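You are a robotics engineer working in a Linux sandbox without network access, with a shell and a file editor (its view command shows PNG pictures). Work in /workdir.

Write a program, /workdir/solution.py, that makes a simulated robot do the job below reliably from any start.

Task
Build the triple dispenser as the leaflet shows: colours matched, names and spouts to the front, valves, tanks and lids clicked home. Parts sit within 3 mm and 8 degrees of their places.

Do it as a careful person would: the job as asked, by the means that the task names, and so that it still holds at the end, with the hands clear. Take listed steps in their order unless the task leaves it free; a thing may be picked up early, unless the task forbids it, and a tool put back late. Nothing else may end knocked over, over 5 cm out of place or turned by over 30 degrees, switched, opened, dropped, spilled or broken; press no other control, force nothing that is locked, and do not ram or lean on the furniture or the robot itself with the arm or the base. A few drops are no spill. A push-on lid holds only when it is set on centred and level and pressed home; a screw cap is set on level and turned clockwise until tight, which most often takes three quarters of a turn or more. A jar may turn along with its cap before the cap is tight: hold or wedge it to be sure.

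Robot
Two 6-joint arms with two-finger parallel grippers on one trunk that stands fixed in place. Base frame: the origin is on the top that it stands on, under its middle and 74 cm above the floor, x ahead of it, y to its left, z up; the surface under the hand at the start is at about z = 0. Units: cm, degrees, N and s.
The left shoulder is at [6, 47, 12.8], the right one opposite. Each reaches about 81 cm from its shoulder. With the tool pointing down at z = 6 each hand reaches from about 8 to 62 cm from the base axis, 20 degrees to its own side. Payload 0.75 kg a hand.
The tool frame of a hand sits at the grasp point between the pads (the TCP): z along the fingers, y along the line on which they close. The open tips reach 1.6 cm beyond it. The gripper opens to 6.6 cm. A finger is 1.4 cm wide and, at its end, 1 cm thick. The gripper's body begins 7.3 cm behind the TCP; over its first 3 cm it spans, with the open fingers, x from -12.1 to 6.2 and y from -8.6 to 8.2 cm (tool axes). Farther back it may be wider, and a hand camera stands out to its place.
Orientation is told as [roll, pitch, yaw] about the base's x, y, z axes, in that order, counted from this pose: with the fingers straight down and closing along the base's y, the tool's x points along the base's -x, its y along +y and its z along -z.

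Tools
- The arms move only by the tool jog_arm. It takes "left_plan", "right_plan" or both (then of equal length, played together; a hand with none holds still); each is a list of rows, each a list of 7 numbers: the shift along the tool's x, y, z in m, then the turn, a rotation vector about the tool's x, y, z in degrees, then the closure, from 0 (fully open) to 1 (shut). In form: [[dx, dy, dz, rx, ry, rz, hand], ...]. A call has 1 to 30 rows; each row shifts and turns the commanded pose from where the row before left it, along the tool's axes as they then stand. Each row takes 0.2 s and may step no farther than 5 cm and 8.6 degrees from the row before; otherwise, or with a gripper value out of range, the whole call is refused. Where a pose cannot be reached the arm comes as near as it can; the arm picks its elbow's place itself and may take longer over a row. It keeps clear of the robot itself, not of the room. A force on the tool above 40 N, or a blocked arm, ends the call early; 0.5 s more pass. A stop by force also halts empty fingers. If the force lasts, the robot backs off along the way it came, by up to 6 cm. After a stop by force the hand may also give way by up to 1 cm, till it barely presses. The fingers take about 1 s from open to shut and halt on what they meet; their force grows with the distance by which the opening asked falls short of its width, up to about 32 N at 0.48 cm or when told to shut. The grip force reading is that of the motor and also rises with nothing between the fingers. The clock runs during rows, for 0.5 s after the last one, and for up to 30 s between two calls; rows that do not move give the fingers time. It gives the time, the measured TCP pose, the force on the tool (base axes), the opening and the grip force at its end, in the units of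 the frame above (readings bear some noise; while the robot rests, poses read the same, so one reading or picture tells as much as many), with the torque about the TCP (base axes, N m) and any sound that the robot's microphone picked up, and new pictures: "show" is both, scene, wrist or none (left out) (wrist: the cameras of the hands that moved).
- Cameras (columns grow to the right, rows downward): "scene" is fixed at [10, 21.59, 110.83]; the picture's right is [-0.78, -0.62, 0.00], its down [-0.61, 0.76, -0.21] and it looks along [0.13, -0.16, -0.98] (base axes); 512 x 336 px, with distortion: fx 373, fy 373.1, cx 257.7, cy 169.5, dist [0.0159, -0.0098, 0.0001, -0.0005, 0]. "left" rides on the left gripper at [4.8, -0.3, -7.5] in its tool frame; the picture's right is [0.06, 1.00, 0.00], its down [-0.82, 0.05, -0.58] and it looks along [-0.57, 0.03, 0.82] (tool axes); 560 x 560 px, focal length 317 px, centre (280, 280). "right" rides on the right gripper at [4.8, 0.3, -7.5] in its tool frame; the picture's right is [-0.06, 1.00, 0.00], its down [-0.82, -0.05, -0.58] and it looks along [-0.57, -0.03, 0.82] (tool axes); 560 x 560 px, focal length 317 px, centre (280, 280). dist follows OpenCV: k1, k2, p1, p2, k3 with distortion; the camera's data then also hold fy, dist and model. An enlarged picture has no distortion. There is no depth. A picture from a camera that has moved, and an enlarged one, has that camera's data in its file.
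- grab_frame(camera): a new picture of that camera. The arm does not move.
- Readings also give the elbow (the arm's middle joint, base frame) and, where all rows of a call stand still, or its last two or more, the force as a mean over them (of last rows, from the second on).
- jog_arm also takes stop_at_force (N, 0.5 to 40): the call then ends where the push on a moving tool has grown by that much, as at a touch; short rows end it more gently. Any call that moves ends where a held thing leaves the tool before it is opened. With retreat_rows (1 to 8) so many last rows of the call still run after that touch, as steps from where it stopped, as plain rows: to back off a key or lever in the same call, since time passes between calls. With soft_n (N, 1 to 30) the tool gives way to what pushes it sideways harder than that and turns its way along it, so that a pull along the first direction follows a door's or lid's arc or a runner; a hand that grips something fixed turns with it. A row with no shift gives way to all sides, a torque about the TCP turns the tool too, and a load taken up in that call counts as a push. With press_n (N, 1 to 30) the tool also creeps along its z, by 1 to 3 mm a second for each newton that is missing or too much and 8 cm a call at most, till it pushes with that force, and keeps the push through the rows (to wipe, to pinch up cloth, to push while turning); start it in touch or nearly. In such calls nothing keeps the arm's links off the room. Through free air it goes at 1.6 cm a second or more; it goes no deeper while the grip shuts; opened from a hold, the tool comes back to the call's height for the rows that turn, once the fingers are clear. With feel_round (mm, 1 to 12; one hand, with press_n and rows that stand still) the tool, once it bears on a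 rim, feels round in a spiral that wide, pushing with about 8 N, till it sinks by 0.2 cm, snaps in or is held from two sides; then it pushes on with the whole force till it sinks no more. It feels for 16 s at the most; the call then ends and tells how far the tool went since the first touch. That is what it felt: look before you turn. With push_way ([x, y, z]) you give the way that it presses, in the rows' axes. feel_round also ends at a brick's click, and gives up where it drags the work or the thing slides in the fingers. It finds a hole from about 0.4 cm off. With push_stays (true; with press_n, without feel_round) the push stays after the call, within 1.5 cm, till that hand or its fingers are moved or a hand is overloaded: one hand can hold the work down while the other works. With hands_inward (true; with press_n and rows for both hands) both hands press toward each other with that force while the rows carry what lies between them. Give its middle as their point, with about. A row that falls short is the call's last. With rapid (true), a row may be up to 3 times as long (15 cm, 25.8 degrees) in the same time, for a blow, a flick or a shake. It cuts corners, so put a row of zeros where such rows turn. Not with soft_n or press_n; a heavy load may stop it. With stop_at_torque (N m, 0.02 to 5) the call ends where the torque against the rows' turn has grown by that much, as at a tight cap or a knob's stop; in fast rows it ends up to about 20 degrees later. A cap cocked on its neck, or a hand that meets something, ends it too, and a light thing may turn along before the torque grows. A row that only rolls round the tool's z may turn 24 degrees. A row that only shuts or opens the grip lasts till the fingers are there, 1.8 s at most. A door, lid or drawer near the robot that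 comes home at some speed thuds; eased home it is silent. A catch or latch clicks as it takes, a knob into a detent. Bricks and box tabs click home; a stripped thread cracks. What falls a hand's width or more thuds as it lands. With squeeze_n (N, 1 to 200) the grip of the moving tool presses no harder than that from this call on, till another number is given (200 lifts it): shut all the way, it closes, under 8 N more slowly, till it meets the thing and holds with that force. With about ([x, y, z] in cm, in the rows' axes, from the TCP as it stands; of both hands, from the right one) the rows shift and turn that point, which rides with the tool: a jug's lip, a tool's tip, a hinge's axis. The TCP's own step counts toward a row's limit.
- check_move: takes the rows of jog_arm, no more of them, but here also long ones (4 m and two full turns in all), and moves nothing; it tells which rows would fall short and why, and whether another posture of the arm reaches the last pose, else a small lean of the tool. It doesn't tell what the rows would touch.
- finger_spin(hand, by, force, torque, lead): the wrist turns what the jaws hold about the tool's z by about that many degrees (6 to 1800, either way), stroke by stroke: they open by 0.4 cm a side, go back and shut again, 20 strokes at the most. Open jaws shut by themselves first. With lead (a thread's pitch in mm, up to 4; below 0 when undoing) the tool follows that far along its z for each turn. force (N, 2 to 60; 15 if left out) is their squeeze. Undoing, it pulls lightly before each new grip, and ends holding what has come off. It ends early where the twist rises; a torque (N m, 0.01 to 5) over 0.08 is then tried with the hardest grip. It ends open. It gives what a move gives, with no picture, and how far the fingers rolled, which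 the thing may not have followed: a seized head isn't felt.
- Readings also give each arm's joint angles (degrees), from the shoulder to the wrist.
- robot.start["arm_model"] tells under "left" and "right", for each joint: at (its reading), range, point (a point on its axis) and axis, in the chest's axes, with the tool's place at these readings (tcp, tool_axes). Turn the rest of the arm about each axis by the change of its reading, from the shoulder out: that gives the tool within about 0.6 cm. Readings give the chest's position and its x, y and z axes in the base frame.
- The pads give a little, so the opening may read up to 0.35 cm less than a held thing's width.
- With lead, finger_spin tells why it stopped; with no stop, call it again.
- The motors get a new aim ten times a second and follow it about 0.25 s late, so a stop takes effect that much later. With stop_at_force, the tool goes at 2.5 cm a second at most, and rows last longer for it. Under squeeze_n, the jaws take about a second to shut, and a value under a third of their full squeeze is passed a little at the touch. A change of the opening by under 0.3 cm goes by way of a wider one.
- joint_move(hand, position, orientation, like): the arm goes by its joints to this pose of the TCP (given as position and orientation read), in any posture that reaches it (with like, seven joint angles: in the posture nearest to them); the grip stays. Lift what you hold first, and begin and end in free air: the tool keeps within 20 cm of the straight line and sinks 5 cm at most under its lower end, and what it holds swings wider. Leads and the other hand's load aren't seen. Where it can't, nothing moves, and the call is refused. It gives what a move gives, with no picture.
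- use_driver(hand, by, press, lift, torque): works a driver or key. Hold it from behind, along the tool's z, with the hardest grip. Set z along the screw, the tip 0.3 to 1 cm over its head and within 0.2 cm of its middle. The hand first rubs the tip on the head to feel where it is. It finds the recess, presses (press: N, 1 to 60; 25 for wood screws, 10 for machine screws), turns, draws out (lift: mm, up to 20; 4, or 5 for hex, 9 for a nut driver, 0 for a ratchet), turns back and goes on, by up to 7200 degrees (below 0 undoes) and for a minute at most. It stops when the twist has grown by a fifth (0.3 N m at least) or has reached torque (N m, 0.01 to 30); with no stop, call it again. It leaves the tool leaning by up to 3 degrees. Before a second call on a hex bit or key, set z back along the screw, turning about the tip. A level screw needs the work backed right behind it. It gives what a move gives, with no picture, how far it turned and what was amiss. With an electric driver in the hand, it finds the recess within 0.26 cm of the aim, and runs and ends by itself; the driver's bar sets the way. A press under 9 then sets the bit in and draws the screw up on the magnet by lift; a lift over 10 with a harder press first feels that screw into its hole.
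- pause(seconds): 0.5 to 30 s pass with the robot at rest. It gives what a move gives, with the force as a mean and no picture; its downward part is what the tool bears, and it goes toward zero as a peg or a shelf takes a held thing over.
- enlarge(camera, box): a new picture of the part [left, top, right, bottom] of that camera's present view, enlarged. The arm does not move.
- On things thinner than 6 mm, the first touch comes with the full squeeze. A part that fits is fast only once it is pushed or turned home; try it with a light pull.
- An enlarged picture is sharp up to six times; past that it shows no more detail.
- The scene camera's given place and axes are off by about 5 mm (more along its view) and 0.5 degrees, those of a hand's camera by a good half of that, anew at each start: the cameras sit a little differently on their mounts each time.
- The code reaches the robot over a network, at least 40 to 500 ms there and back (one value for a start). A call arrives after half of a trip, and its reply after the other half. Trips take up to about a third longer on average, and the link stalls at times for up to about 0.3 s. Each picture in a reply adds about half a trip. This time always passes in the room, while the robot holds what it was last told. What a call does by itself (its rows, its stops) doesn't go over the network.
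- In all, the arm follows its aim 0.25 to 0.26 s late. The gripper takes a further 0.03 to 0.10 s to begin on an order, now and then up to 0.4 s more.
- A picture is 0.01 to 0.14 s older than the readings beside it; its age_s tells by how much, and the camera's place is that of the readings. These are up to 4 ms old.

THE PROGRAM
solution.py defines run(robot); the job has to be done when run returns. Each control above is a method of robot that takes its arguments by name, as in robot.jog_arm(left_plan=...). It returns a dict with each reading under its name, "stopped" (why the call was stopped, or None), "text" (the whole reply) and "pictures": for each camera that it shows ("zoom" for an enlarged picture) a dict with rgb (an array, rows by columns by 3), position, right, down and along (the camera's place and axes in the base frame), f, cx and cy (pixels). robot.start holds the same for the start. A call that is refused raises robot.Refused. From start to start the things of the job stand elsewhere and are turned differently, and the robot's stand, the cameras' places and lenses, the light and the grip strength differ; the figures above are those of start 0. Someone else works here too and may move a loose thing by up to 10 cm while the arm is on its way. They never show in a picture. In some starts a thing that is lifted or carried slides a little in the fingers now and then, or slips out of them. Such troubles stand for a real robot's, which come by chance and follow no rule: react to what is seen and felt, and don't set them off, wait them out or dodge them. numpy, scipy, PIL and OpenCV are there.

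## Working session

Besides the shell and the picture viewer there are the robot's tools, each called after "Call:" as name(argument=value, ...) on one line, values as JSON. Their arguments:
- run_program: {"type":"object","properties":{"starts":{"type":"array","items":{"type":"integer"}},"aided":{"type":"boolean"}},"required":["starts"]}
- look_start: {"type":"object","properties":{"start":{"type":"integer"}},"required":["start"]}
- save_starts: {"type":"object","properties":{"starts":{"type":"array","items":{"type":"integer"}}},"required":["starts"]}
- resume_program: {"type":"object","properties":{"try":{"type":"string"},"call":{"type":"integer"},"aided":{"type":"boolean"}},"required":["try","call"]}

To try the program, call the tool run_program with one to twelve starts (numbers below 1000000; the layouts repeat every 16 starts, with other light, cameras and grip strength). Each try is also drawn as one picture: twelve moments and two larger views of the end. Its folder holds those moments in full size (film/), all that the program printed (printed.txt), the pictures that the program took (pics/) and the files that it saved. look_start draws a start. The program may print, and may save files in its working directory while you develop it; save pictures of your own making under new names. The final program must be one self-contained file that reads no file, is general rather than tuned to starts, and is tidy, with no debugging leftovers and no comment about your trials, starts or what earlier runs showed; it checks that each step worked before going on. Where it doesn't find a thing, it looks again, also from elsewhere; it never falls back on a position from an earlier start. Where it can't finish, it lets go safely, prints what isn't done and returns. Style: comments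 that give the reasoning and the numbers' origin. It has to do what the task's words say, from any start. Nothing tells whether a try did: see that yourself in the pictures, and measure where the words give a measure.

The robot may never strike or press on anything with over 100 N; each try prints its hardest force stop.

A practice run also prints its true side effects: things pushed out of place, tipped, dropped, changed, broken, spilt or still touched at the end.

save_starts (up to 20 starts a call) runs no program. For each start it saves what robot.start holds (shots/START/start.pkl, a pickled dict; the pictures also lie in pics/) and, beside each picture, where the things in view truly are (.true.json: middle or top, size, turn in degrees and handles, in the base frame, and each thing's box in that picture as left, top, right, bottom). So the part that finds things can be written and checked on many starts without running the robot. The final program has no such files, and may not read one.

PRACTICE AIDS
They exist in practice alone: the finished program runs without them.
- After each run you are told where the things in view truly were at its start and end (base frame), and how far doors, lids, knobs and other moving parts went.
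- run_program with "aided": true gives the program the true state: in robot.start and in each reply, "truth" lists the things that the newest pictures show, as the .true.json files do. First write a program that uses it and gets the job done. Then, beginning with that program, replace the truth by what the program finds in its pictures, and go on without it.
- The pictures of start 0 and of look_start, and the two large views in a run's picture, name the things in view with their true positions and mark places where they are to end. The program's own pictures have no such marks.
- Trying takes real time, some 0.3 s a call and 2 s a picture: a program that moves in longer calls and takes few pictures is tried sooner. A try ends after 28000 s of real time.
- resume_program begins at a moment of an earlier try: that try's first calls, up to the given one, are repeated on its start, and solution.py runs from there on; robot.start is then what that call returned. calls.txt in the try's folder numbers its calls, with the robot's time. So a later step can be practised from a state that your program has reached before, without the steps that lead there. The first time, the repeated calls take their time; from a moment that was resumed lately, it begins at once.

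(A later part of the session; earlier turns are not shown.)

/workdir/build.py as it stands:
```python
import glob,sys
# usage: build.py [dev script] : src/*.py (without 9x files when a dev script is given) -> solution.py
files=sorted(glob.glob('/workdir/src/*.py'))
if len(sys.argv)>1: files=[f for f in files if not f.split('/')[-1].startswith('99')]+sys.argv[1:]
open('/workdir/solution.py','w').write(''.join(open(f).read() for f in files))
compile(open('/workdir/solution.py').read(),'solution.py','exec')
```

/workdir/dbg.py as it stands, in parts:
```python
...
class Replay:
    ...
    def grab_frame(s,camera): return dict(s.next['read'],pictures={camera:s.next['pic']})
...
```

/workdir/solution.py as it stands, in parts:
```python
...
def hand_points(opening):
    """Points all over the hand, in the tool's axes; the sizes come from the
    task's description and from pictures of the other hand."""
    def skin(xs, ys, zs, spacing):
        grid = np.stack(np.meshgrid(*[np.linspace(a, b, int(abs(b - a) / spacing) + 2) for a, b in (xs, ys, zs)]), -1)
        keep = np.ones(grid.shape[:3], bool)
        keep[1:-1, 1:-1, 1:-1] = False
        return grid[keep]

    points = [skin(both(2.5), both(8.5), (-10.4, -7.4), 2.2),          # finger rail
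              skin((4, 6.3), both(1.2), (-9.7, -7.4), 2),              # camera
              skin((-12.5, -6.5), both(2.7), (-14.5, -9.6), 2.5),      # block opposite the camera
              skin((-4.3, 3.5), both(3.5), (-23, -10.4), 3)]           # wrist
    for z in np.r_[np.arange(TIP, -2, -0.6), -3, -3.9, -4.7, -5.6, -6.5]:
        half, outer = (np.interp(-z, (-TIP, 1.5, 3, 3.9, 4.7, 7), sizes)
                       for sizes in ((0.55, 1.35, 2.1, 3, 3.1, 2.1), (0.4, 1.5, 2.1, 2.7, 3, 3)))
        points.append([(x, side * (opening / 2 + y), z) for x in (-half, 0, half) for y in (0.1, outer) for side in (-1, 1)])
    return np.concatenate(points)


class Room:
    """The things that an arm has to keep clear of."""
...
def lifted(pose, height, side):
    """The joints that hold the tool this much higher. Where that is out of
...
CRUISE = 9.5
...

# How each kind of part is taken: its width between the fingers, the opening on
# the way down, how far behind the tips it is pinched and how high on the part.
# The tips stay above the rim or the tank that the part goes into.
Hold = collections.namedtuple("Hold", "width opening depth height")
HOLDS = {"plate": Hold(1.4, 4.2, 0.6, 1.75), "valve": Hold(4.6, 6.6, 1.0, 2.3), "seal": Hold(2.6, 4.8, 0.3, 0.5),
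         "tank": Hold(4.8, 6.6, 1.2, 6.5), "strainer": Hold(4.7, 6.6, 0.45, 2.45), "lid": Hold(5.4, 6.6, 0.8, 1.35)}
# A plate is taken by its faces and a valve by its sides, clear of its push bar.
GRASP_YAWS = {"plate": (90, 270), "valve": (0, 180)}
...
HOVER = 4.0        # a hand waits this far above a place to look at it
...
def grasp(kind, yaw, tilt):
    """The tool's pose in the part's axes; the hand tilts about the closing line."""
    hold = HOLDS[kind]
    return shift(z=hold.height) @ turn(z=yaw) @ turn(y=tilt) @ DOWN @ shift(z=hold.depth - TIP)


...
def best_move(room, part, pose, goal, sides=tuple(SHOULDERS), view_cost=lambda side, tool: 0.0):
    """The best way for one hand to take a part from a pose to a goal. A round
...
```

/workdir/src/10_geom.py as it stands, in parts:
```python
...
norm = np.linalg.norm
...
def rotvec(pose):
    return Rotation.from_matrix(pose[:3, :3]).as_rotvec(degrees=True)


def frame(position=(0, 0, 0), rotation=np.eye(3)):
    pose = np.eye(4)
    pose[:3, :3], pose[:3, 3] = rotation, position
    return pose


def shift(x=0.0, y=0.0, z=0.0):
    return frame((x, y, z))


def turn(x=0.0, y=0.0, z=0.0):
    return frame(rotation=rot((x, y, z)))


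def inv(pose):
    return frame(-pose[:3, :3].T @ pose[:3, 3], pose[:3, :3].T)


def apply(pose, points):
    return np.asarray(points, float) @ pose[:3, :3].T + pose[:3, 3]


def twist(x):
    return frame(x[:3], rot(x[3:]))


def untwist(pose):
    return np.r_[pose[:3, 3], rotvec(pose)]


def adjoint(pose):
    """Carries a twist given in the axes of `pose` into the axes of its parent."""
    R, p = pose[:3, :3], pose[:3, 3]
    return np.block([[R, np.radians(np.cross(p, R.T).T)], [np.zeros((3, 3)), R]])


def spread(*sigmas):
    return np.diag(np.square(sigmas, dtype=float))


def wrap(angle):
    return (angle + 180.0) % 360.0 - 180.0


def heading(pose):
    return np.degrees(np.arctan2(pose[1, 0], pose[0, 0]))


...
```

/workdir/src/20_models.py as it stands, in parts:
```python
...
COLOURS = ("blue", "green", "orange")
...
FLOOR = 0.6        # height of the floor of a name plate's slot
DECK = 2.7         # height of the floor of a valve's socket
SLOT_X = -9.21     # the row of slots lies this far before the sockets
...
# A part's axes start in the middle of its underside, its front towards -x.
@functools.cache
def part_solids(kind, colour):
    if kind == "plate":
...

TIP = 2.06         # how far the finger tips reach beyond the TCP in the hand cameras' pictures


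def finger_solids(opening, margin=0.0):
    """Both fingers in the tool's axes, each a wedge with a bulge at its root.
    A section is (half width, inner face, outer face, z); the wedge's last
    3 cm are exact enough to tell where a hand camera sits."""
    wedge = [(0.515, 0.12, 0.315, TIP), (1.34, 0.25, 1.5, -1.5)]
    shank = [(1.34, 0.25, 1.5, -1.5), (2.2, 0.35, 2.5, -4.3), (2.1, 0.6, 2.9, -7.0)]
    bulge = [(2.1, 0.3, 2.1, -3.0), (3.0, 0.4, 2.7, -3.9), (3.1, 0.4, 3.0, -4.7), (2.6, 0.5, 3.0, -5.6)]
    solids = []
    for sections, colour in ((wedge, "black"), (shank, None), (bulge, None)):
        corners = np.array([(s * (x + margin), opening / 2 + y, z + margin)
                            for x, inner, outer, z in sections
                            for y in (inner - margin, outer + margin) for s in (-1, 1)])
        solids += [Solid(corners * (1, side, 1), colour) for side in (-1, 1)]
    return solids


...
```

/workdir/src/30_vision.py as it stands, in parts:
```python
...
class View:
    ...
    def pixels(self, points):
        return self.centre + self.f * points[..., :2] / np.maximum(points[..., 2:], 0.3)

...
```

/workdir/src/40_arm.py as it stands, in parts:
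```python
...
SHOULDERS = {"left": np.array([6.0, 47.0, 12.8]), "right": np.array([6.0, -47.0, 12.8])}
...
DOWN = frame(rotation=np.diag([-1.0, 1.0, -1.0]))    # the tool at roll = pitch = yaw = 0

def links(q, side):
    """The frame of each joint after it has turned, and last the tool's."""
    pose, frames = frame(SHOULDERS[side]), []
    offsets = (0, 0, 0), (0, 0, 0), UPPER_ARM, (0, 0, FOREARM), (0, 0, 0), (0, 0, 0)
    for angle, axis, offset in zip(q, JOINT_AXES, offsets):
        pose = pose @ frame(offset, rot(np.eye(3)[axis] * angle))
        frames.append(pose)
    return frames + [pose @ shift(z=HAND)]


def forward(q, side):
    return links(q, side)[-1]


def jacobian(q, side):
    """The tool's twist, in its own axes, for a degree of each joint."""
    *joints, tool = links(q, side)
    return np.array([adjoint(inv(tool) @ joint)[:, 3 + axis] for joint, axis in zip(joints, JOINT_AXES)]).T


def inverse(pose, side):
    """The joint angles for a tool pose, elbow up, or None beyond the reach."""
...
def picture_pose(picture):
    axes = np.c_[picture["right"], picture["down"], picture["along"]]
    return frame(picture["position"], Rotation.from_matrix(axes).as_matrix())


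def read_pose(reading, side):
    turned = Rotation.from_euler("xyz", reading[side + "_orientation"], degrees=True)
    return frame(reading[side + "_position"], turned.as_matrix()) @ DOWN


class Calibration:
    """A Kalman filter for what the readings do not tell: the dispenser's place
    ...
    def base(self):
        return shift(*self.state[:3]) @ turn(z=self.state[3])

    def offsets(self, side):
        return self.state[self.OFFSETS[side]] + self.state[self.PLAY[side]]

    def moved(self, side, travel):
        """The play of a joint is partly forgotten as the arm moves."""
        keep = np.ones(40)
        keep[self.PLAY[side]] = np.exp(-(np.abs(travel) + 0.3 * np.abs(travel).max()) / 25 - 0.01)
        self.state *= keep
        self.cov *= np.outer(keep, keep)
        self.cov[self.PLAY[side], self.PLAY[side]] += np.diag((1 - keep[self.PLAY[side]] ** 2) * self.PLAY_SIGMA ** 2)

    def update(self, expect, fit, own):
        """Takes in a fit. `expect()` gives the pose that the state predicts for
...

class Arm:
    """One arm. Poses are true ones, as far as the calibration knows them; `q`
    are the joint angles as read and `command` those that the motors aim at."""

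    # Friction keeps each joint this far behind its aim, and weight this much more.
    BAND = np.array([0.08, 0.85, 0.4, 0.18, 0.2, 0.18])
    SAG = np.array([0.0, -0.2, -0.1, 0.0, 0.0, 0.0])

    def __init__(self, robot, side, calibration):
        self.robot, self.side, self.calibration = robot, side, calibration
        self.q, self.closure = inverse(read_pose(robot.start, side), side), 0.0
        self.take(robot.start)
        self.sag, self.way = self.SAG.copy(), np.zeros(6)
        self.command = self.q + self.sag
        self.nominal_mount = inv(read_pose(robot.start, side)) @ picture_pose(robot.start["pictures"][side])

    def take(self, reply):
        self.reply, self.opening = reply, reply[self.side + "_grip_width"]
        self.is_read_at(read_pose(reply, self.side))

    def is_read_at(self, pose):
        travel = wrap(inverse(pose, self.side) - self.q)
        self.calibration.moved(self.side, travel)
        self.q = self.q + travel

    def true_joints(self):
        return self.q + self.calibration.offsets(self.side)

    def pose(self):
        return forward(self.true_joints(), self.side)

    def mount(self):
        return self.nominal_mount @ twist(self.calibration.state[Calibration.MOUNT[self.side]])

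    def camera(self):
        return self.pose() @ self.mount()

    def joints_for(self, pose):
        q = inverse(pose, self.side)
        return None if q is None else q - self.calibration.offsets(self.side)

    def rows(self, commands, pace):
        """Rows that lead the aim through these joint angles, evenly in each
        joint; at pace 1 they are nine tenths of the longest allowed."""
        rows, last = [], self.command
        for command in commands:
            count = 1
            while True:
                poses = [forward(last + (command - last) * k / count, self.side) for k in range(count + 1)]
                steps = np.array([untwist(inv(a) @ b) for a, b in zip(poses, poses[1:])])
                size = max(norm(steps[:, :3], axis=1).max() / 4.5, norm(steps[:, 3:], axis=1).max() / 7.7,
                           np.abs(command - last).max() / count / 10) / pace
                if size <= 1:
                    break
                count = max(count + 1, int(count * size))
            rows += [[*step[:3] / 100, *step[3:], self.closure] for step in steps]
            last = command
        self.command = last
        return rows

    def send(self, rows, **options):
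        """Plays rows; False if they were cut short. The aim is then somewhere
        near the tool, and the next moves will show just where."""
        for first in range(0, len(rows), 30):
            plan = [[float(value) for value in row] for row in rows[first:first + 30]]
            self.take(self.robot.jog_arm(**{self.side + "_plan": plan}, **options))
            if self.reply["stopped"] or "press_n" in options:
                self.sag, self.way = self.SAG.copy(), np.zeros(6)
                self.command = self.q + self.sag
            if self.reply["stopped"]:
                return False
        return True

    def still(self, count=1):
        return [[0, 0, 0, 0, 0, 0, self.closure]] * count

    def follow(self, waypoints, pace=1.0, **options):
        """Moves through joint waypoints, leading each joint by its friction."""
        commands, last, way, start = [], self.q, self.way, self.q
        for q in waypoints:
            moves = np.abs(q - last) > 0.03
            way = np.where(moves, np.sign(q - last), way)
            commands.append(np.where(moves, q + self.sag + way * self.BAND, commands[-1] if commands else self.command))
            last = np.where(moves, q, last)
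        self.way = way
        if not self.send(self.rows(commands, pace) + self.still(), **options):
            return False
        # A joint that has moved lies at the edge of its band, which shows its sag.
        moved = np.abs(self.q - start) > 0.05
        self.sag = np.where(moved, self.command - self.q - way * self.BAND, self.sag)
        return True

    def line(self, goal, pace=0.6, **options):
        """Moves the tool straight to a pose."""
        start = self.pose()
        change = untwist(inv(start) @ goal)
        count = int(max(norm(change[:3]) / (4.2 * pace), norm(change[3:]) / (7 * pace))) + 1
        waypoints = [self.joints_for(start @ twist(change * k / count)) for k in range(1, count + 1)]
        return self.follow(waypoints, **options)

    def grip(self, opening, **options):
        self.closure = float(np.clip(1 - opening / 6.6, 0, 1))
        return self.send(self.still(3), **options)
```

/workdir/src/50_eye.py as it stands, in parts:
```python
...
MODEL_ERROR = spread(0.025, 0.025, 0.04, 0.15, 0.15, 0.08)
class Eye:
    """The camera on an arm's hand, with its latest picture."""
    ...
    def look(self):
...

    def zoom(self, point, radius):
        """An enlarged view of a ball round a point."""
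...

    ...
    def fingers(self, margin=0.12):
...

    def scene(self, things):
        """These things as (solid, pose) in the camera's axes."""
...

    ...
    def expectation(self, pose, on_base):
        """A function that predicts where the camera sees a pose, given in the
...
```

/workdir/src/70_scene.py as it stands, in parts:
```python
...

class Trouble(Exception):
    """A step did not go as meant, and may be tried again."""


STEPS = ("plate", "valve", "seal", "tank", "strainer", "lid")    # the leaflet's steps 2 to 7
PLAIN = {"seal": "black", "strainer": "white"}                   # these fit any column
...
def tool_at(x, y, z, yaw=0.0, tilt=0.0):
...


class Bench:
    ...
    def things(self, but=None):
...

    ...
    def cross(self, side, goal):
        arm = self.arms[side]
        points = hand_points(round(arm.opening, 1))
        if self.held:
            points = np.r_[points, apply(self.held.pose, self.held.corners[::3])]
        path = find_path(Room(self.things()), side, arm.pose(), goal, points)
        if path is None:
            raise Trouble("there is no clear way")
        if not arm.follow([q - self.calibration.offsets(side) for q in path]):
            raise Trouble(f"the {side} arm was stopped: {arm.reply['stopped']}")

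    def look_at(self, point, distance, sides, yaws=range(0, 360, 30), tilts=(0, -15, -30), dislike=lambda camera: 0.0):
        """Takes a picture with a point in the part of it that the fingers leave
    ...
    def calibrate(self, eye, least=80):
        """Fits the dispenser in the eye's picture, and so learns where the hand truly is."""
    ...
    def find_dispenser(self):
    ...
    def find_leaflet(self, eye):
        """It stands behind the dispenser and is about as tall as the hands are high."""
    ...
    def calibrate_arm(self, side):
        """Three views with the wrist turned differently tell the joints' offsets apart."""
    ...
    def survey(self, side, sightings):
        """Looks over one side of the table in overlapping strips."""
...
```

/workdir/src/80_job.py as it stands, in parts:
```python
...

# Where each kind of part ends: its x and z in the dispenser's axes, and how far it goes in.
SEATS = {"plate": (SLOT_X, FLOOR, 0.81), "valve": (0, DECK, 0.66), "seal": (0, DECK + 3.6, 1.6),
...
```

```bash
cd /workdir
python3 - <<'E'
import re
p='/workdir/src/40_arm.py'; s=open(p).read()
a=s.index('class Arm:')
s=s[:a]+'''class Arm:
    """One arm. Poses are true ones, as far as the calibration knows them; `q`
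    are the joint angles as read and `command` those that the motors aim at."""

    # Weight keeps each joint this far from its aim, before it is measured.
    SAG = np.array([0.0, -0.45, -0.1, 0.0, 0.0, 0.0])
    # Torque for a degree between aim and joint, in N cm, from presses on the table.
    STIFFNESS = np.array([300.0, 700.0, 550.0, 150.0, 110.0, 40.0])

    def __init__(self, robot, side, calibration):
        self.robot, self.side, self.calibration = robot, side, calibration
        self.q, self.closure, self.heard = inverse(read_pose(robot.start, side), side), 0.0, []
        self.take(robot.start)
        self.sag, self.way = self.SAG.copy(), np.zeros(6)
        self.command = self.q + self.sag
        self.nominal_mount = inv(read_pose(robot.start, side)) @ picture_pose(robot.start["pictures"][side])

    def take(self, reply):
        self.reply, self.opening = reply, reply[self.side + "_grip_width"]
        self.force = np.array(reply.get(self.side + "_mean force") or reply[self.side + "_contact_force"])
        self.heard += [sound.strip() for sound in (reply.get("heard") or "").split(",") if sound]
        self.is_read_at(read_pose(reply, self.side))

    def is_read_at(self, pose):
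        travel = wrap(inverse(pose, self.side) - self.q)
        self.calibration.moved(self.side, travel)
        self.q = self.q + travel

    def true_joints(self):
        return self.q + self.calibration.offsets(self.side)

    def pose(self):
        return forward(self.true_joints(), self.side)

    def mount(self):
        return self.nominal_mount @ twist(self.calibration.state[Calibration.MOUNT[self.side]])

    def camera(self):
        return self.pose() @ self.mount()

    def joints_for(self, pose):
        q = inverse(pose, self.side)
        if q is None:
            raise Trouble(f"the {self.side} hand does not reach that far")
        return q - self.calibration.offsets(self.side)

    def band(self, q):
        """How far friction keeps each joint behind its aim; the shoulder's grows with its load."""
        reach = norm((forward(q, self.side)[:3, 3] - SHOULDERS[self.side])[:2])
        return np.array([0.06, 0.35 + 0.0165 * reach, 0.48, 0.14, 0.26, 0.17])

    def rows(self, commands, pace=1.0):
        """Rows that lead the aim through these joint angles, evenly in each
        joint; at pace 1 they are nine tenths of the longest allowed."""
        rows, last = [], self.command
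        for command in commands:
            count = 1
            while True:
                poses = [forward(last + (command - last) * k / count, self.side) for k in range(count + 1)]
                steps = np.array([untwist(inv(a) @ b) for a, b in zip(poses, poses[1:])])
                size = max(norm(steps[:, :3], axis=1).max() / 4.5, norm(steps[:, 3:], axis=1).max() / 7.7,
                           np.abs(command - last).max() / count / 10) / pace
                if size <= 1:
                    break
                count = max(count + 1, int(count * size))
            rows += [[*step[:3] / 100, *step[3:], self.closure] for step in steps]
            last = command
        self.command = last
        return rows

    def send(self, rows, **options):
        """Plays rows. If they are cut short, the aim is somewhere near the
        tool, and the next moves will show just where."""
        for first in range(0, len(rows), 30):
            plan = [[float(value) for value in row] for row in rows[first:first + 30]]
            self.take(self.robot.jog_arm(**{self.side + "_plan": plan}, **options))
            if self.reply["stopped"]:
                self.sag, self.way = self.SAG.copy(), np.zeros(6)
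                self.command = self.q + self.sag
                raise Trouble(f"the {self.side} arm was stopped: {self.reply['stopped']}")

    def still(self, count=1):
        return [[0, 0, 0, 0, 0, 0, self.closure]] * count

    def follow(self, waypoints, pace=1.0, learn=1.0, load=np.zeros(6)):
        """Moves through joint waypoints, leading each joint by its friction
        and by the turn that makes it bear `load` (N cm)."""
        commands, last, start = [], self.q, self.q
        for q in waypoints:
            self.way = np.where(np.abs(q - last) > 0.03, np.sign(q - last), self.way)
            self.way[1:3] = np.where(np.abs(load[1:3]) > 0, np.sign(load[1:3]), self.way[1:3])
            lead = self.way * self.band(q) + load / self.STIFFNESS
            commands.append(q + self.sag + lead)
            last = q
        self.send(self.rows(commands, pace) + self.still(2))
        # A joint that has moved lies at the edge of its band, which shows its sag.
        # One that should have moved and has not needs more lead.
        shows = (np.abs(self.q - start) > 0.12) | ((last - self.q) * self.way > 0.03)
        self.sag = self.sag + learn * np.where(shows, last - self.q, 0)

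    def line(self, goal, pace=0.6):
        """Moves the tool straight to a pose."""
        start = self.pose()
        change = untwist(inv(start) @ goal)
        count = int(max(norm(change[:3]) / (4.2 * pace), norm(change[3:]) / (7 * pace))) + 1
        self.follow([self.joints_for(start @ twist(change * k / count)) for k in range(1, count + 1)])

    def steer(self, goal, point, press=0.0, learn=0.7):
        """A short step to a pose, most exact for the sideways place of `point`
        (tool axes), pushing down there with `press` N. Pressing by joint
        torques keeps the push vertical; an aim below the work would wind up
        the soft wrist and lever the column over."""
        pose = self.pose()
        slopes = adjoint(frame(-pose[:3, :3] @ point, pose[:3, :3])) @ jacobian(self.true_joints(), self.side)
        error = np.r_[apply(goal, point) - apply(pose, point), rotvec(goal @ inv(pose))]
        weights = 1 / np.array([0.02, 0.02, 0.1, 0.4, 0.4, 0.3])
        # Shoulder and elbow have wide bands, so they rather rest than turn back by a little.
        free = np.ones(6, bool)
        for _ in range(3):
            step = np.zeros(6)
            step[free] = np.linalg.lstsq(slopes[:, free] * weights[:, None], error * weights, rcond=None)[0]
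            free &= ~((step * self.way < 0) & (np.abs(step) < (0, 0.5, 0.3, 0, 0, 0)))
        self.follow([self.q + step], learn=learn, load=-press * np.degrees(slopes[2]))

    def grip(self, opening):
        self.closure = float(np.clip(1 - opening / 6.6, 0, 1))
        self.send(self.still(3))
'''
s=s.replace('''def links(q, side):''','''class Trouble(Exception):
    """A step did not go as meant, and may be tried again."""


def links(q, side):''')
open(p,'w').write(s)

p='/workdir/src/70_scene.py'; s=open(p).read()
s=s.replace('''class Trouble(Exception):
    """A step did not go as meant, and may be tried again."""


''','')
s=s.replace('''        if not arm.follow([q - self.calibration.offsets(side) for q in path]):
            raise Trouble(f"the {side} arm was stopped: {arm.reply['stopped']}")
''','''        arm.follow([q - self.calibration.offsets(side) for q in path])
''')
open(p,'w').write(s)

p='/workdir/src/20_models.py'; s=open(p).read()
s=s.replace('''TIP = 2.06         # how far the finger tips reach beyond the TCP in the hand cameras' pictures


''','')
s=s.replace('(0.515, 0.12, 0.315, TIP)','(0.515, 0.12, 0.315, 2.06)')
open(p,'w').write(s)

p='/workdir/src/60_plan.py'; s=open(p).read()
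s=s.replace('''@functools.cache
def hand_points''','''TIP = 1.6          # the finger tips reach this far beyond the TCP


@functools.cache
def hand_points''')
s=s.replace("((0.55, 1.35, 2.1, 3, 3.1, 2.1), (0.4, 1.5, 2.1, 2.7, 3, 3))","((0.7, 1.35, 2.1, 3, 3.1, 2.1), (1, 1.5, 2.1, 2.7, 3, 3))")
a=s.index('# How each kind of part is taken'); b=s.index('# A plate is taken by its faces')
s=s[:a]+'''# How each kind of part is taken: its width between the fingers, the opening on
# the way down, how far behind the tips it is pinched and how high the tips are
# on it. The tips stay above the rim or the tank that the part goes into.
Hold = collections.namedtuple("Hold", "width opening depth height")
HOLDS = {"plate": Hold(1.4, 4.2, 0.65, 1.1), "valve": Hold(4.6, 6.6, 1.0, 1.2), "seal": Hold(2.6, 4.8, 0.35, 0.22),
         "tank": Hold(4.8, 6.6, 1.2, 5.3), "strainer": Hold(4.7, 6.6, 0.45, 2.08), "lid": Hold(5.4, 6.6, 0.8, 0.55)}
'''+s[b:]
s=s.replace('''    return shift(z=hold.height) @ turn(z=yaw) @ turn(y=tilt) @ DOWN @ shift(z=hold.depth - TIP)''',
'''    height = hold.height + hold.depth * np.cos(np.radians(tilt)) + 0.7 * abs(np.sin(np.radians(tilt)))
    return shift(z=height) @ turn(z=yaw) @ turn(y=tilt) @ DOWN @ shift(z=hold.depth - TIP)''')
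open(p,'w').write(s)

p='/workdir/src/80_job.py'; s=open(p).read()
a=s.index('# Where each kind')
s=s[:a]+'''# Where each kind of part ends: its x and z in the dispenser's axes, how far it
# goes in, and the most that it is pressed (N). Some click as they come home.
Seat = collections.namedtuple("Seat", "x z entry press clicks")
SEATS = {"plate": Seat(SLOT_X, FLOOR, 0.81, 8, False), "valve": Seat(0, DECK, 0.66, 30, True),
         "seal": Seat(0, DECK + 3.6, 1.6, 8, False), "tank": Seat(0, DECK + 3.6, 1.6, 30, True),
         "strainer": Seat(0, DECK + 9.8, 1.8, 8, False), "lid": Seat(0, DECK + 10.9, 1.9, 30, True)}


class Job(Bench):
    def seat(self, kind, column):
        return shift(SEATS[kind].x, self.columns[column], SEATS[kind].z)

    def measure(self, eye, part, doubt):
        """Fits a loose part again in a new picture; False if it is not there."""
        eye.look()
        expect, own = eye.expectation(part.pose, False), spread(doubt, doubt, 0.05, 0.3, 0.3, 8 * doubt)
        fit = eye.fit(part.solids, expect, own, eye.scene(self.things(but=part)) + eye.fingers())
        if fit.support < 0.6 or fit.hits < 15:
            return False
        self.calibration.update(expect, fit, own + MODEL_ERROR * 4)
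        seen = eye.arm.camera() @ fit.pose
        part.pose = shift(*seen[:3, 3]) @ turn(z=heading(seen))
        return True

    def pick(self, part, move):
        arm, eye, hold = self.arms[move.side], self.eyes[move.side], HOLDS[part.kind]
        arm.closure = 1 - hold.opening / 6.6
        high = max(CRUISE + 0.5 - hold.height, HOVER + 2)
        self.travel(move.side, forward(lifted(part.pose @ move.grasp, high, move.side), move.side))
        if not self.measure(eye, part, 0.7):
            raise Trouble(f"the {part} is not where it was")
        arm.line(shift(z=HOVER) @ part.pose @ move.grasp)
        if not self.measure(eye, part, 0.25):
            raise Trouble(f"the {part} is not where it was")
        pinch = np.array([0, 0, TIP - hold.depth])
        for height in (HOVER / 2, 0.6, 0):
            arm.steer(shift(z=height) @ part.pose @ move.grasp, pinch)
        for _ in range(2):
            if arm.pose()[2, 3] - (part.pose @ move.grasp)[2, 3] > 0.12:
                arm.steer(part.pose @ move.grasp, pinch)
        arm.grip(0)
        if abs(arm.opening - hold.width) > 0.5:
            raise Trouble(f"the fingers did not close on the {part}")
        self.loose.remove(part)
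        part.pose = inv(arm.pose()) @ part.pose
        part.pose[1, 3] = 0
        self.held = part
        arm.line(shift(z=HOVER) @ arm.pose())

    def measure_held(self, eye, slide=0.2, pivot=2.5):
        """Fits the part in the hand. The fingers fix its place between them,
        but it may slide along the pads or pivot on them."""
        part, pinch = self.held, shift(z=TIP - HOLDS[self.held.kind].depth)
        carry = adjoint(inv(part.pose) @ pinch)
        own = carry @ spread(slide, 0.05, slide, 0.7, pivot, 0.7) @ carry.T
        pose = inv(eye.arm.mount()) @ part.pose
        fit = eye.fit(part.solids, lambda: (pose, np.zeros((6, 40))), own, eye.scene(self.things()) + eye.fingers())
        if fit.support > 0.5:
            part.pose = eye.arm.mount() @ fit.pose
        return fit

    def lower(self, arm, goal, height, **options):
        """Steers the held part to this height over its goal. Gives its offset from the goal."""
        arm.steer(shift(z=height) @ goal @ inv(self.held.pose), self.held.pose[:3, 3], **options)
        return (arm.pose() @ self.held.pose - goal)[:3, 3]

    def insert(self, side, place):
        arm, eye, part = self.arms[side], self.eyes[side], self.held
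        seat = SEATS[part.kind]

        def goal():
            return self.calibration.base() @ place

        self.travel(side, shift(z=seat.entry + 2.5) @ goal() @ inv(part.pose))
        for height in (1.5, 0.8):
            eye.look()
            self.calibrate(eye, 40)
            self.measure_held(eye, 0.1, 1)
            offset = self.lower(arm, goal(), seat.entry + height)
            say(arm, self, goal(), 'at')
        eye.look()
        self.calibrate(eye, 40)
        self.measure_held(eye, 0.1, 1)
        for height in (0.5, 0.4, 0.3, 0.3):
            offset = self.lower(arm, goal(), seat.entry + height)
            say(arm, self, goal(), 'ready')
            if norm(offset[:2]) < 0.05:
                break
        free, press, arm.heard = max(arm.force[2], 2.0), 0.0, []
        for _ in range(25):
            last = offset[2]
            offset = self.lower(arm, goal(), last - (0.1 if press else 0.35), press=press, learn=0)
            say(arm, self, goal(), '  %2d' % press)
            if "snap" in arm.heard or press >= seat.press:
                break
            if arm.force[2] > free + 2 or last - offset[2] < 0.05:
                press += 4
            elif last - offset[2] > 0.3:
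                press = 0
        eye.look()
        self.calibrate(eye, 40)
        self.measure_held(eye, 0.2, 2)
        say(arm, self, goal(), 'seen')
        arm.follow([arm.q], learn=0)
        say(arm, self, goal(), 'eased')
        arm.grip(min(HOLDS[part.kind].width + 1.2, 6.6))
        say(arm, self, goal(), 'opened')
        self.held, part.pose = None, place
        arm.line(shift(z=5) @ arm.pose())
'''
open(p,'w').write(s)
E
cat > dev/dlib.py <<'E'

import pickle, time, traceback, sys
np.set_printoptions(precision=2, suppress=True, linewidth=190)
DETAIL=open('detail.txt','w')
def log(*a): print(*a,file=DETAIL,flush=True)
def bgr(view): return np.clip(view.image[:,:,::-1]*160,0,255).astype(np.uint8).copy()
def overlay(view,fit):
    im=bgr(view)
    for s in fit.solids:
        Q=apply(fit.pose,s.corners)
        if Q[:,2].min()>.3 and s.colour: cv2.polylines(im,[(cv2.convexHull(view.pixels(Q).astype(np.float32))*16).astype(np.int32)],True,(0,0,255),1,cv2.LINE_AA,4)
    for t,ok in zip(fit.targets,fit.on_edge): cv2.circle(im,tuple(int(round(a)) for a in t),1,(0,255,255) if ok else (255,0,255),-1)
    return im
def say(arm,b,goal,t):
    r=arm.reply; P=inv(frame(goal[:3,3]))@(arm.pose()@b.held.pose if b.held else arm.pose())@inv(frame(rotation=goal[:3,:3]))
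    log(t,'t%.0f'%r['clock'],P[:3,3],rotvec(P),'F',arm.force.round(1),'w',arm.opening,r.get('heard') or '')
NFIT=[0]
def watch_fits():
    fit0=Eye.fit
    def fit(self,solids,expect,own,others,view=None,start=None):
        p0=expect()[0]; f=fit0(self,solids,expect,own,others,view,start); NFIT[0]+=1
        cv2.imwrite('o%03d.jpg'%NFIT[0],overlay(view or self.view,f)); log('      fit',NFIT[0],len(solids),f.seen,'%.2f'%f.support,untwist(inv(p0)@f.pose),np.sqrt(np.diag(f.cov)))
        return f
    Eye.fit=fit
def truth_near(arm,point,r=3):
    return [(t['name'],t['centre'],t['yaw'],t['tilt'],t['foot_top_z']) for t in arm.robot.grab_frame(camera=arm.side).get('truth',[]) if norm(np.array(t['centre'][:2])-point[:2])<r]
E
cat > dev/e8.py <<'E'
def run(robot):
    b=Job(robot); eye=b.find_dispenser(); b.find_leaflet(eye); S=[]
    for side in('left','right'):
        b.calibrate_arm(side); b.survey(side,S)
    print('base',b.calibration.state[:4],'n',len(b.loose))
    watch_fits()
    # touch test on a lid
    part=min((p for p in b.loose if p.kind=='lid'),key=lambda p:norm(p.pose[:3,3]-SHOULDERS['right'])); arm,eye=b.arms['right'],b.eyes['right']
    T=lambda h: tool_at(*part.pose[:2,3],2.4+1.6+h,arm.q[0]); arm.closure=1; b.travel('right',T(5)); b.measure(eye,part,.7)
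    for h in (2,1.2,.8,.6,.45,.3,.15,0,-.15,-.3,-.45):
        arm.steer(T(h),np.zeros(3)); say(arm,b,T(0),'touch')
        if arm.force[2]>5: break
    eye.look(); f=eye.fit(part.solids,eye.expectation(part.pose,False),spread(.2,.2,.5,.3,.3,1),eye.fingers()); print('tip',apply(arm.mount()@f.pose,(0,0,2.4)),f.support)
    arm.line(T(6)); arm.grip(6.6)
    best=None
    for col in COLOURS:
        plan=[]
        for kind in STEPS:
            goal=b.calibration.base()@b.seat(kind,col)
            ms=[(best_move(Room(b.things(but=p)),p,p.pose,goal),p) for p in b.loose if p.kind==kind and p.colour in(col,'black','white')]
            plan.append(min(ms,key=lambda m:m[0].cost))
        c=sum(min(m.cost,20) for m,p in plan); print(col,[(m.side,round(float(m.cost),1)) for m,p in plan])
        if best is None or c<best[0]: best=c,col,plan
    _,col,plan=best
    for _,part in plan:
        kind=part.kind; seat=b.seat(kind,col); move=best_move(Room(b.things(but=part)),part,part.pose,b.calibration.base()@seat)
        if move.side is None: print('no move',kind); continue
        log('==',part,move.side,rotvec(move.grasp@inv(DOWN)),heading(move.goal@move.grasp@inv(DOWN)))
        arm,eye=b.arms[move.side],b.eyes[move.side]; local=inv(b.calibration.base())@move.goal
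        b.pick(part,move); log('picked w',arm.opening,untwist(part.pose@move.grasp))
        eye.look(); b.measure_held(eye)
        b.insert(move.side,local); arm.grip(6.6)
        eye.look(); b.calibrate(eye,40); ex=eye.expectation(part.pose,True)
        f=eye.fit(part.solids,ex,spread(.2,.2,.3,2,2,2),eye.scene(b.things())+eye.fingers())
        log('placed',untwist(inv(seat)@inv(b.calibration.base())@arm.camera()@f.pose)); b.fitted.append(part)
        print(kind,arm.heard,truth_near(arm,move.goal[:3,3]))
        if kind in('seal','tank','strainer','lid'):
            c=apply(b.calibration.base(),(0,b.columns[col],SEATS[kind].z+1))
            e=b.look_at(c,22,['left','right'],tilts=(-45,-55))
            if e: cv2.imwrite('side_%s.jpg'%kind,bgr(e.zoom(c,6)))
E
python3 build.py dev/dlib.py dev/e8.py
```

```text
(no output)
```

Call:
run_program(starts=[12,0], aided=true)

```text
start 12: the program ran to its end; ended at 348 s after 262 calls; force stops 0; side effects: none; picture: runs/011_start12/film.png
truly, at the start (base frame, cm): name plate middle [17.5, 3.0, 1.2], turned -28.0 degrees; rubber seal middle [25.0, 48.5, 0.5], turned 35.0 degrees; strainer middle [50.3, 24.6, 1.5], turned -146.0 degrees; name plate middle [54.1, -11.5, 1.2], turned -109.0 degrees; rubber seal middle [43.5, 23.2, 0.5], turned -110.0 degrees; strainer middle [45.4, 1.8, 1.5], turned -66.0 degrees; name plate middle [23.6, -10.6, 1.2], turned -144.0 degrees; rubber seal middle [21.0, 21.3, 0.5], turned -178.0 degrees; strainer middle [35.1, -21.1, 1.5], turned -72.0 degrees; dosing valve middle [21.7, 37.0, 2.6], turned -4.0 degrees; dispenser tank middle [57.3, 36.2, 4.0], turned -86.0 degrees; tank lid middle [50.7, -29.9, 1.2], turned -25.0 degrees; dosing valve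 middle [30.9, 30.5, 2.6], turned -103.0 degrees; dispenser tank middle [54.5, 47.3, 4.0], turned -63.0 degrees; tank lid middle [31.9, -9.7, 1.2], turned -67.0 degrees; dosing valve middle [30.3, 39.6, 2.6], turned -79.0 degrees
truly, at the end (base frame, cm): name plate middle [17.5, 3.0, 1.2], turned -28.0 degrees; strainer middle [35.7, 1.8, 15.5], turned -174.0 degrees; name plate middle [54.1, -11.5, 1.2], turned -109.0 degrees; rubber seal middle [43.5, 23.2, 0.5], turned -110.0 degrees; strainer middle [45.4, 1.8, 1.5], turned -66.0 degrees; name plate middle [27.3, 1.5, 1.8], turned -90.0 degrees; rubber seal middle [21.0, 21.3, 0.5], turned -178.0 degrees; strainer middle [35.1, -21.1, 1.5], turned -72.0 degrees; dosing valve middle [21.7, 37.0, 2.6], turned -4.0 degrees; dispenser tank middle [57.3, 36.2, 4.0], turned -86.0 degrees; tank lid middle [50.7, -29.9, 1.2], turned -25.0 degrees; dosing valve middle [30.9, 30.5, 2.6], turned -103.0 degrees; dispenser tank middle [54.5, 47.3, 4.0], turned -63.0 degrees; tank lid middle [31.9, -9.7, 1.2], turned -67.0 degrees; dosing valve middle [35.2, 1.5, 5.4], turned -90.0 degrees; dispenser tank middle [35.9, 1.9, 11.8], turned -161.0 degrees
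base [36.32  9.76 -0.08 -0.51] n 18
tip [ 0.13 -0.1   1.66] 0.9285714285714286
blue [('left', 2.6), ('left', 4.3), ('left', 0.0), ('left', 0.1), ('left', 0.0), (None, inf)]
green [('right', 6.0), ('left', 2.0), ('left', 0.0), ('left', 0.0), ('left', 0.0), ('left', 1.6)]
orange [('right', 2.6), ('left', 2.0), ('left', 0.3), ('left', 0.7), ('left', 1.3), ('right', 1.4)]
plate [] [('name plate', [27.3, 1.5, 1.8], -90.0, 0, [0.6, 3.0])]
valve ['snap'] [('dosing valve', [35.2, 1.5, 5.4], -90.0, 0, [2.8, 8.0])]
seal [] [('rubber seal', [36.2, 1.8, 7.9], -9.0, 45, [6.3, 9.5]), ('dosing valve', [35.2, 1.5, 5.4], -90.0, 0, [2.8, 8.0])]
tank ['pop', 'snap'] [('rubber seal', [36.0, 2.0, 7.8], 3.0, 61, [6.0, 9.5]), ('dosing valve', [35.2, 1.5, 5.4], -90.0, 0, [2.8, 8.0])]
strainer [] [('rubber seal', [35.9, 2.0, 7.8], 5.0, 60, [6.0, 9.5]), ('strainer', [36.0, 1.6, 15.5], -174.0, 3, [13.9, 17.1]), ('dosing valve', [35.2, 1.5, 5.4], -90.0, 0, [2.8, 8.0])]
lid ['snap'] [('rubber seal', [35.9, 2.0, 7.8], 5.0, 60, [6.0, 9.5]), ('strainer', [35.7, 1.8, 15.5], -174.0, 2, [13.9, 17.1]), ('dosing valve', [35.2, 1.5, 5.4], -90.0, 0, [2.8, 8.0])]

start 0: the program crashed; ended at 227 s after 135 calls; force stops 0; side effects: none; picture: runs/011_start0/film.png
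truly, at the start (base frame, cm): name plate middle [15.7, -16.6, 1.2], turned 131.0 degrees; rubber seal middle [16.5, 18.6, 0.5], turned 110.0 degrees; strainer middle [23.8, 10.5, 1.5], turned 38.0 degrees; name plate middle [49.2, -20.2, 1.2], turned -143.0 degrees; rubber seal middle [49.0, 7.9, 0.5], turned -74.0 degrees; strainer middle [49.9, -0.7, 1.5], turned -83.0 degrees; name plate middle [52.6, -6.6, 1.2], turned -10.0 degrees; rubber seal middle [32.6, 40.7, 0.5], turned -85.0 degrees; strainer middle [38.5, -18.6, 1.5], turned -115.0 degrees; dosing valve middle [31.1, 49.5, 2.6], turned 72.0 degrees; dispenser tank middle [40.4, 32.2, 4.0], turned -92.0 degrees; tank lid middle [38.9, -28.6, 1.2], turned 55.0 degrees; dosing valve middle [30.9, 30.4, 2.6], turned -95.0 degrees; dispenser tank middle [51.8, 42.2, 4.0], turned -171.0 degrees; tank lid middle [41.2, -9.5, 1.2], turned -82.0 degrees; dosing valve middle [40.6, 40.3, 2.6], turned -96.0 degrees
truly, at the end (base frame, cm): name plate middle [15.7, -16.6, 1.2], turned 131.0 degrees; rubber seal middle [16.5, 18.6, 0.5], turned 110.0 degrees; strainer middle [23.8, 10.5, 1.5], turned 38.0 degrees; name plate middle [49.2, -20.2, 1.2], turned -143.0 degrees; rubber seal middle [49.0, 7.9, 0.5], turned -74.0 degrees; strainer middle [49.9, -0.7, 1.5], turned -83.0 degrees; name plate middle [52.6, -6.6, 1.2], turned -10.0 degrees; rubber seal middle [36.4, 10.1, 6.9], turned -107.0 degrees; strainer middle [38.5, -18.6, 1.5], turned -115.0 degrees; dosing valve middle [31.1, 49.5, 2.6], turned 72.0 degrees; dispenser tank middle [40.4, 32.2, 4.0], turned -92.0 degrees; tank lid middle [43.9, -25.7, 1.2], turned 54.0 degrees; dosing valve middle [35.1, 10.0, 5.4], turned -90.0 degrees; dispenser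 tank middle [51.9, 43.2, 4.0], turned 179.0 degrees; tank lid middle [41.2, -9.5, 1.2], turned -82.0 degrees; dosing valve middle [40.6, 40.3, 2.6], turned -96.0 degrees
base [36.05 10.11 -0.15  0.46] n 18
tip [ 0.06 -0.2   1.38] 0.0
blue [('right', 6.1), ('left', 2.2), ('left', 0.0), ('left', 0.0), ('left', 0.4), (None, inf)]
green [(None, inf), ('left', 2.0), ('left', 0.0), ('left', 0.0), ('left', 0.4), ('left', 2.7)]
orange [(None, inf), (None, inf), ('left', 0.1), ('left', 0.7), ('left', 1.4), ('right', 1.5)]
no move plate
valve ['snap'] [('dosing valve', [35.2, 10.0, 5.4], -90.0, 0, [2.8, 8.0])]
seal ['pop'] [('rubber seal', [36.4, 10.1, 6.9], -107.0, 0, [6.4, 7.3]), ('dosing valve', [35.1, 10.0, 5.4], -90.0, 0, [2.8, 8.0])]
Traceback (most recent call last):
  File "solution.py", line 1414, in run
    b.pick(part,move); log('picked w',arm.opening,untwist(part.pose@move.grasp))
    ~~~~~~^^^^^^^^^^^
  File "solution.py", line 1297, in pick
    arm.line(shift(z=HOVER) @ arm.pose())
    ~~~~~~~~^^^^^^^^^^^^^^^^^^^^^^^^^^^^^
  File "solution.py", line 643, in line
    self.follow([self.joints_for(start @ twist(change * k / count)) for k in range(1, count + 1)])
    ~~~~~~~~~~~^^^^^^^^^^^^^^^^^^^^^^^^^^^^^^^^^^^^^^^^^^^^^^^^^^^^^^^^^^^^^^^^^^^^^^^^^^^^^^^^^^^
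  File "solution.py", line 632, in follow
    self.send(self.rows(commands, pace) + self.still(2))
    ~~~~~~~~~^^^^^^^^^^^^^^^^^^^^^^^^^^^^^^^^^^^^^^^^^^^
  File "solution.py", line 617, in send
    raise Trouble(f"the {self.side} arm was stopped: {self.reply['stopped']}")
<run_path>.Trouble: the left arm was stopped: stopped in row 4 (left hand): the held thing left the tool; the commanded pose is now the measured one
```

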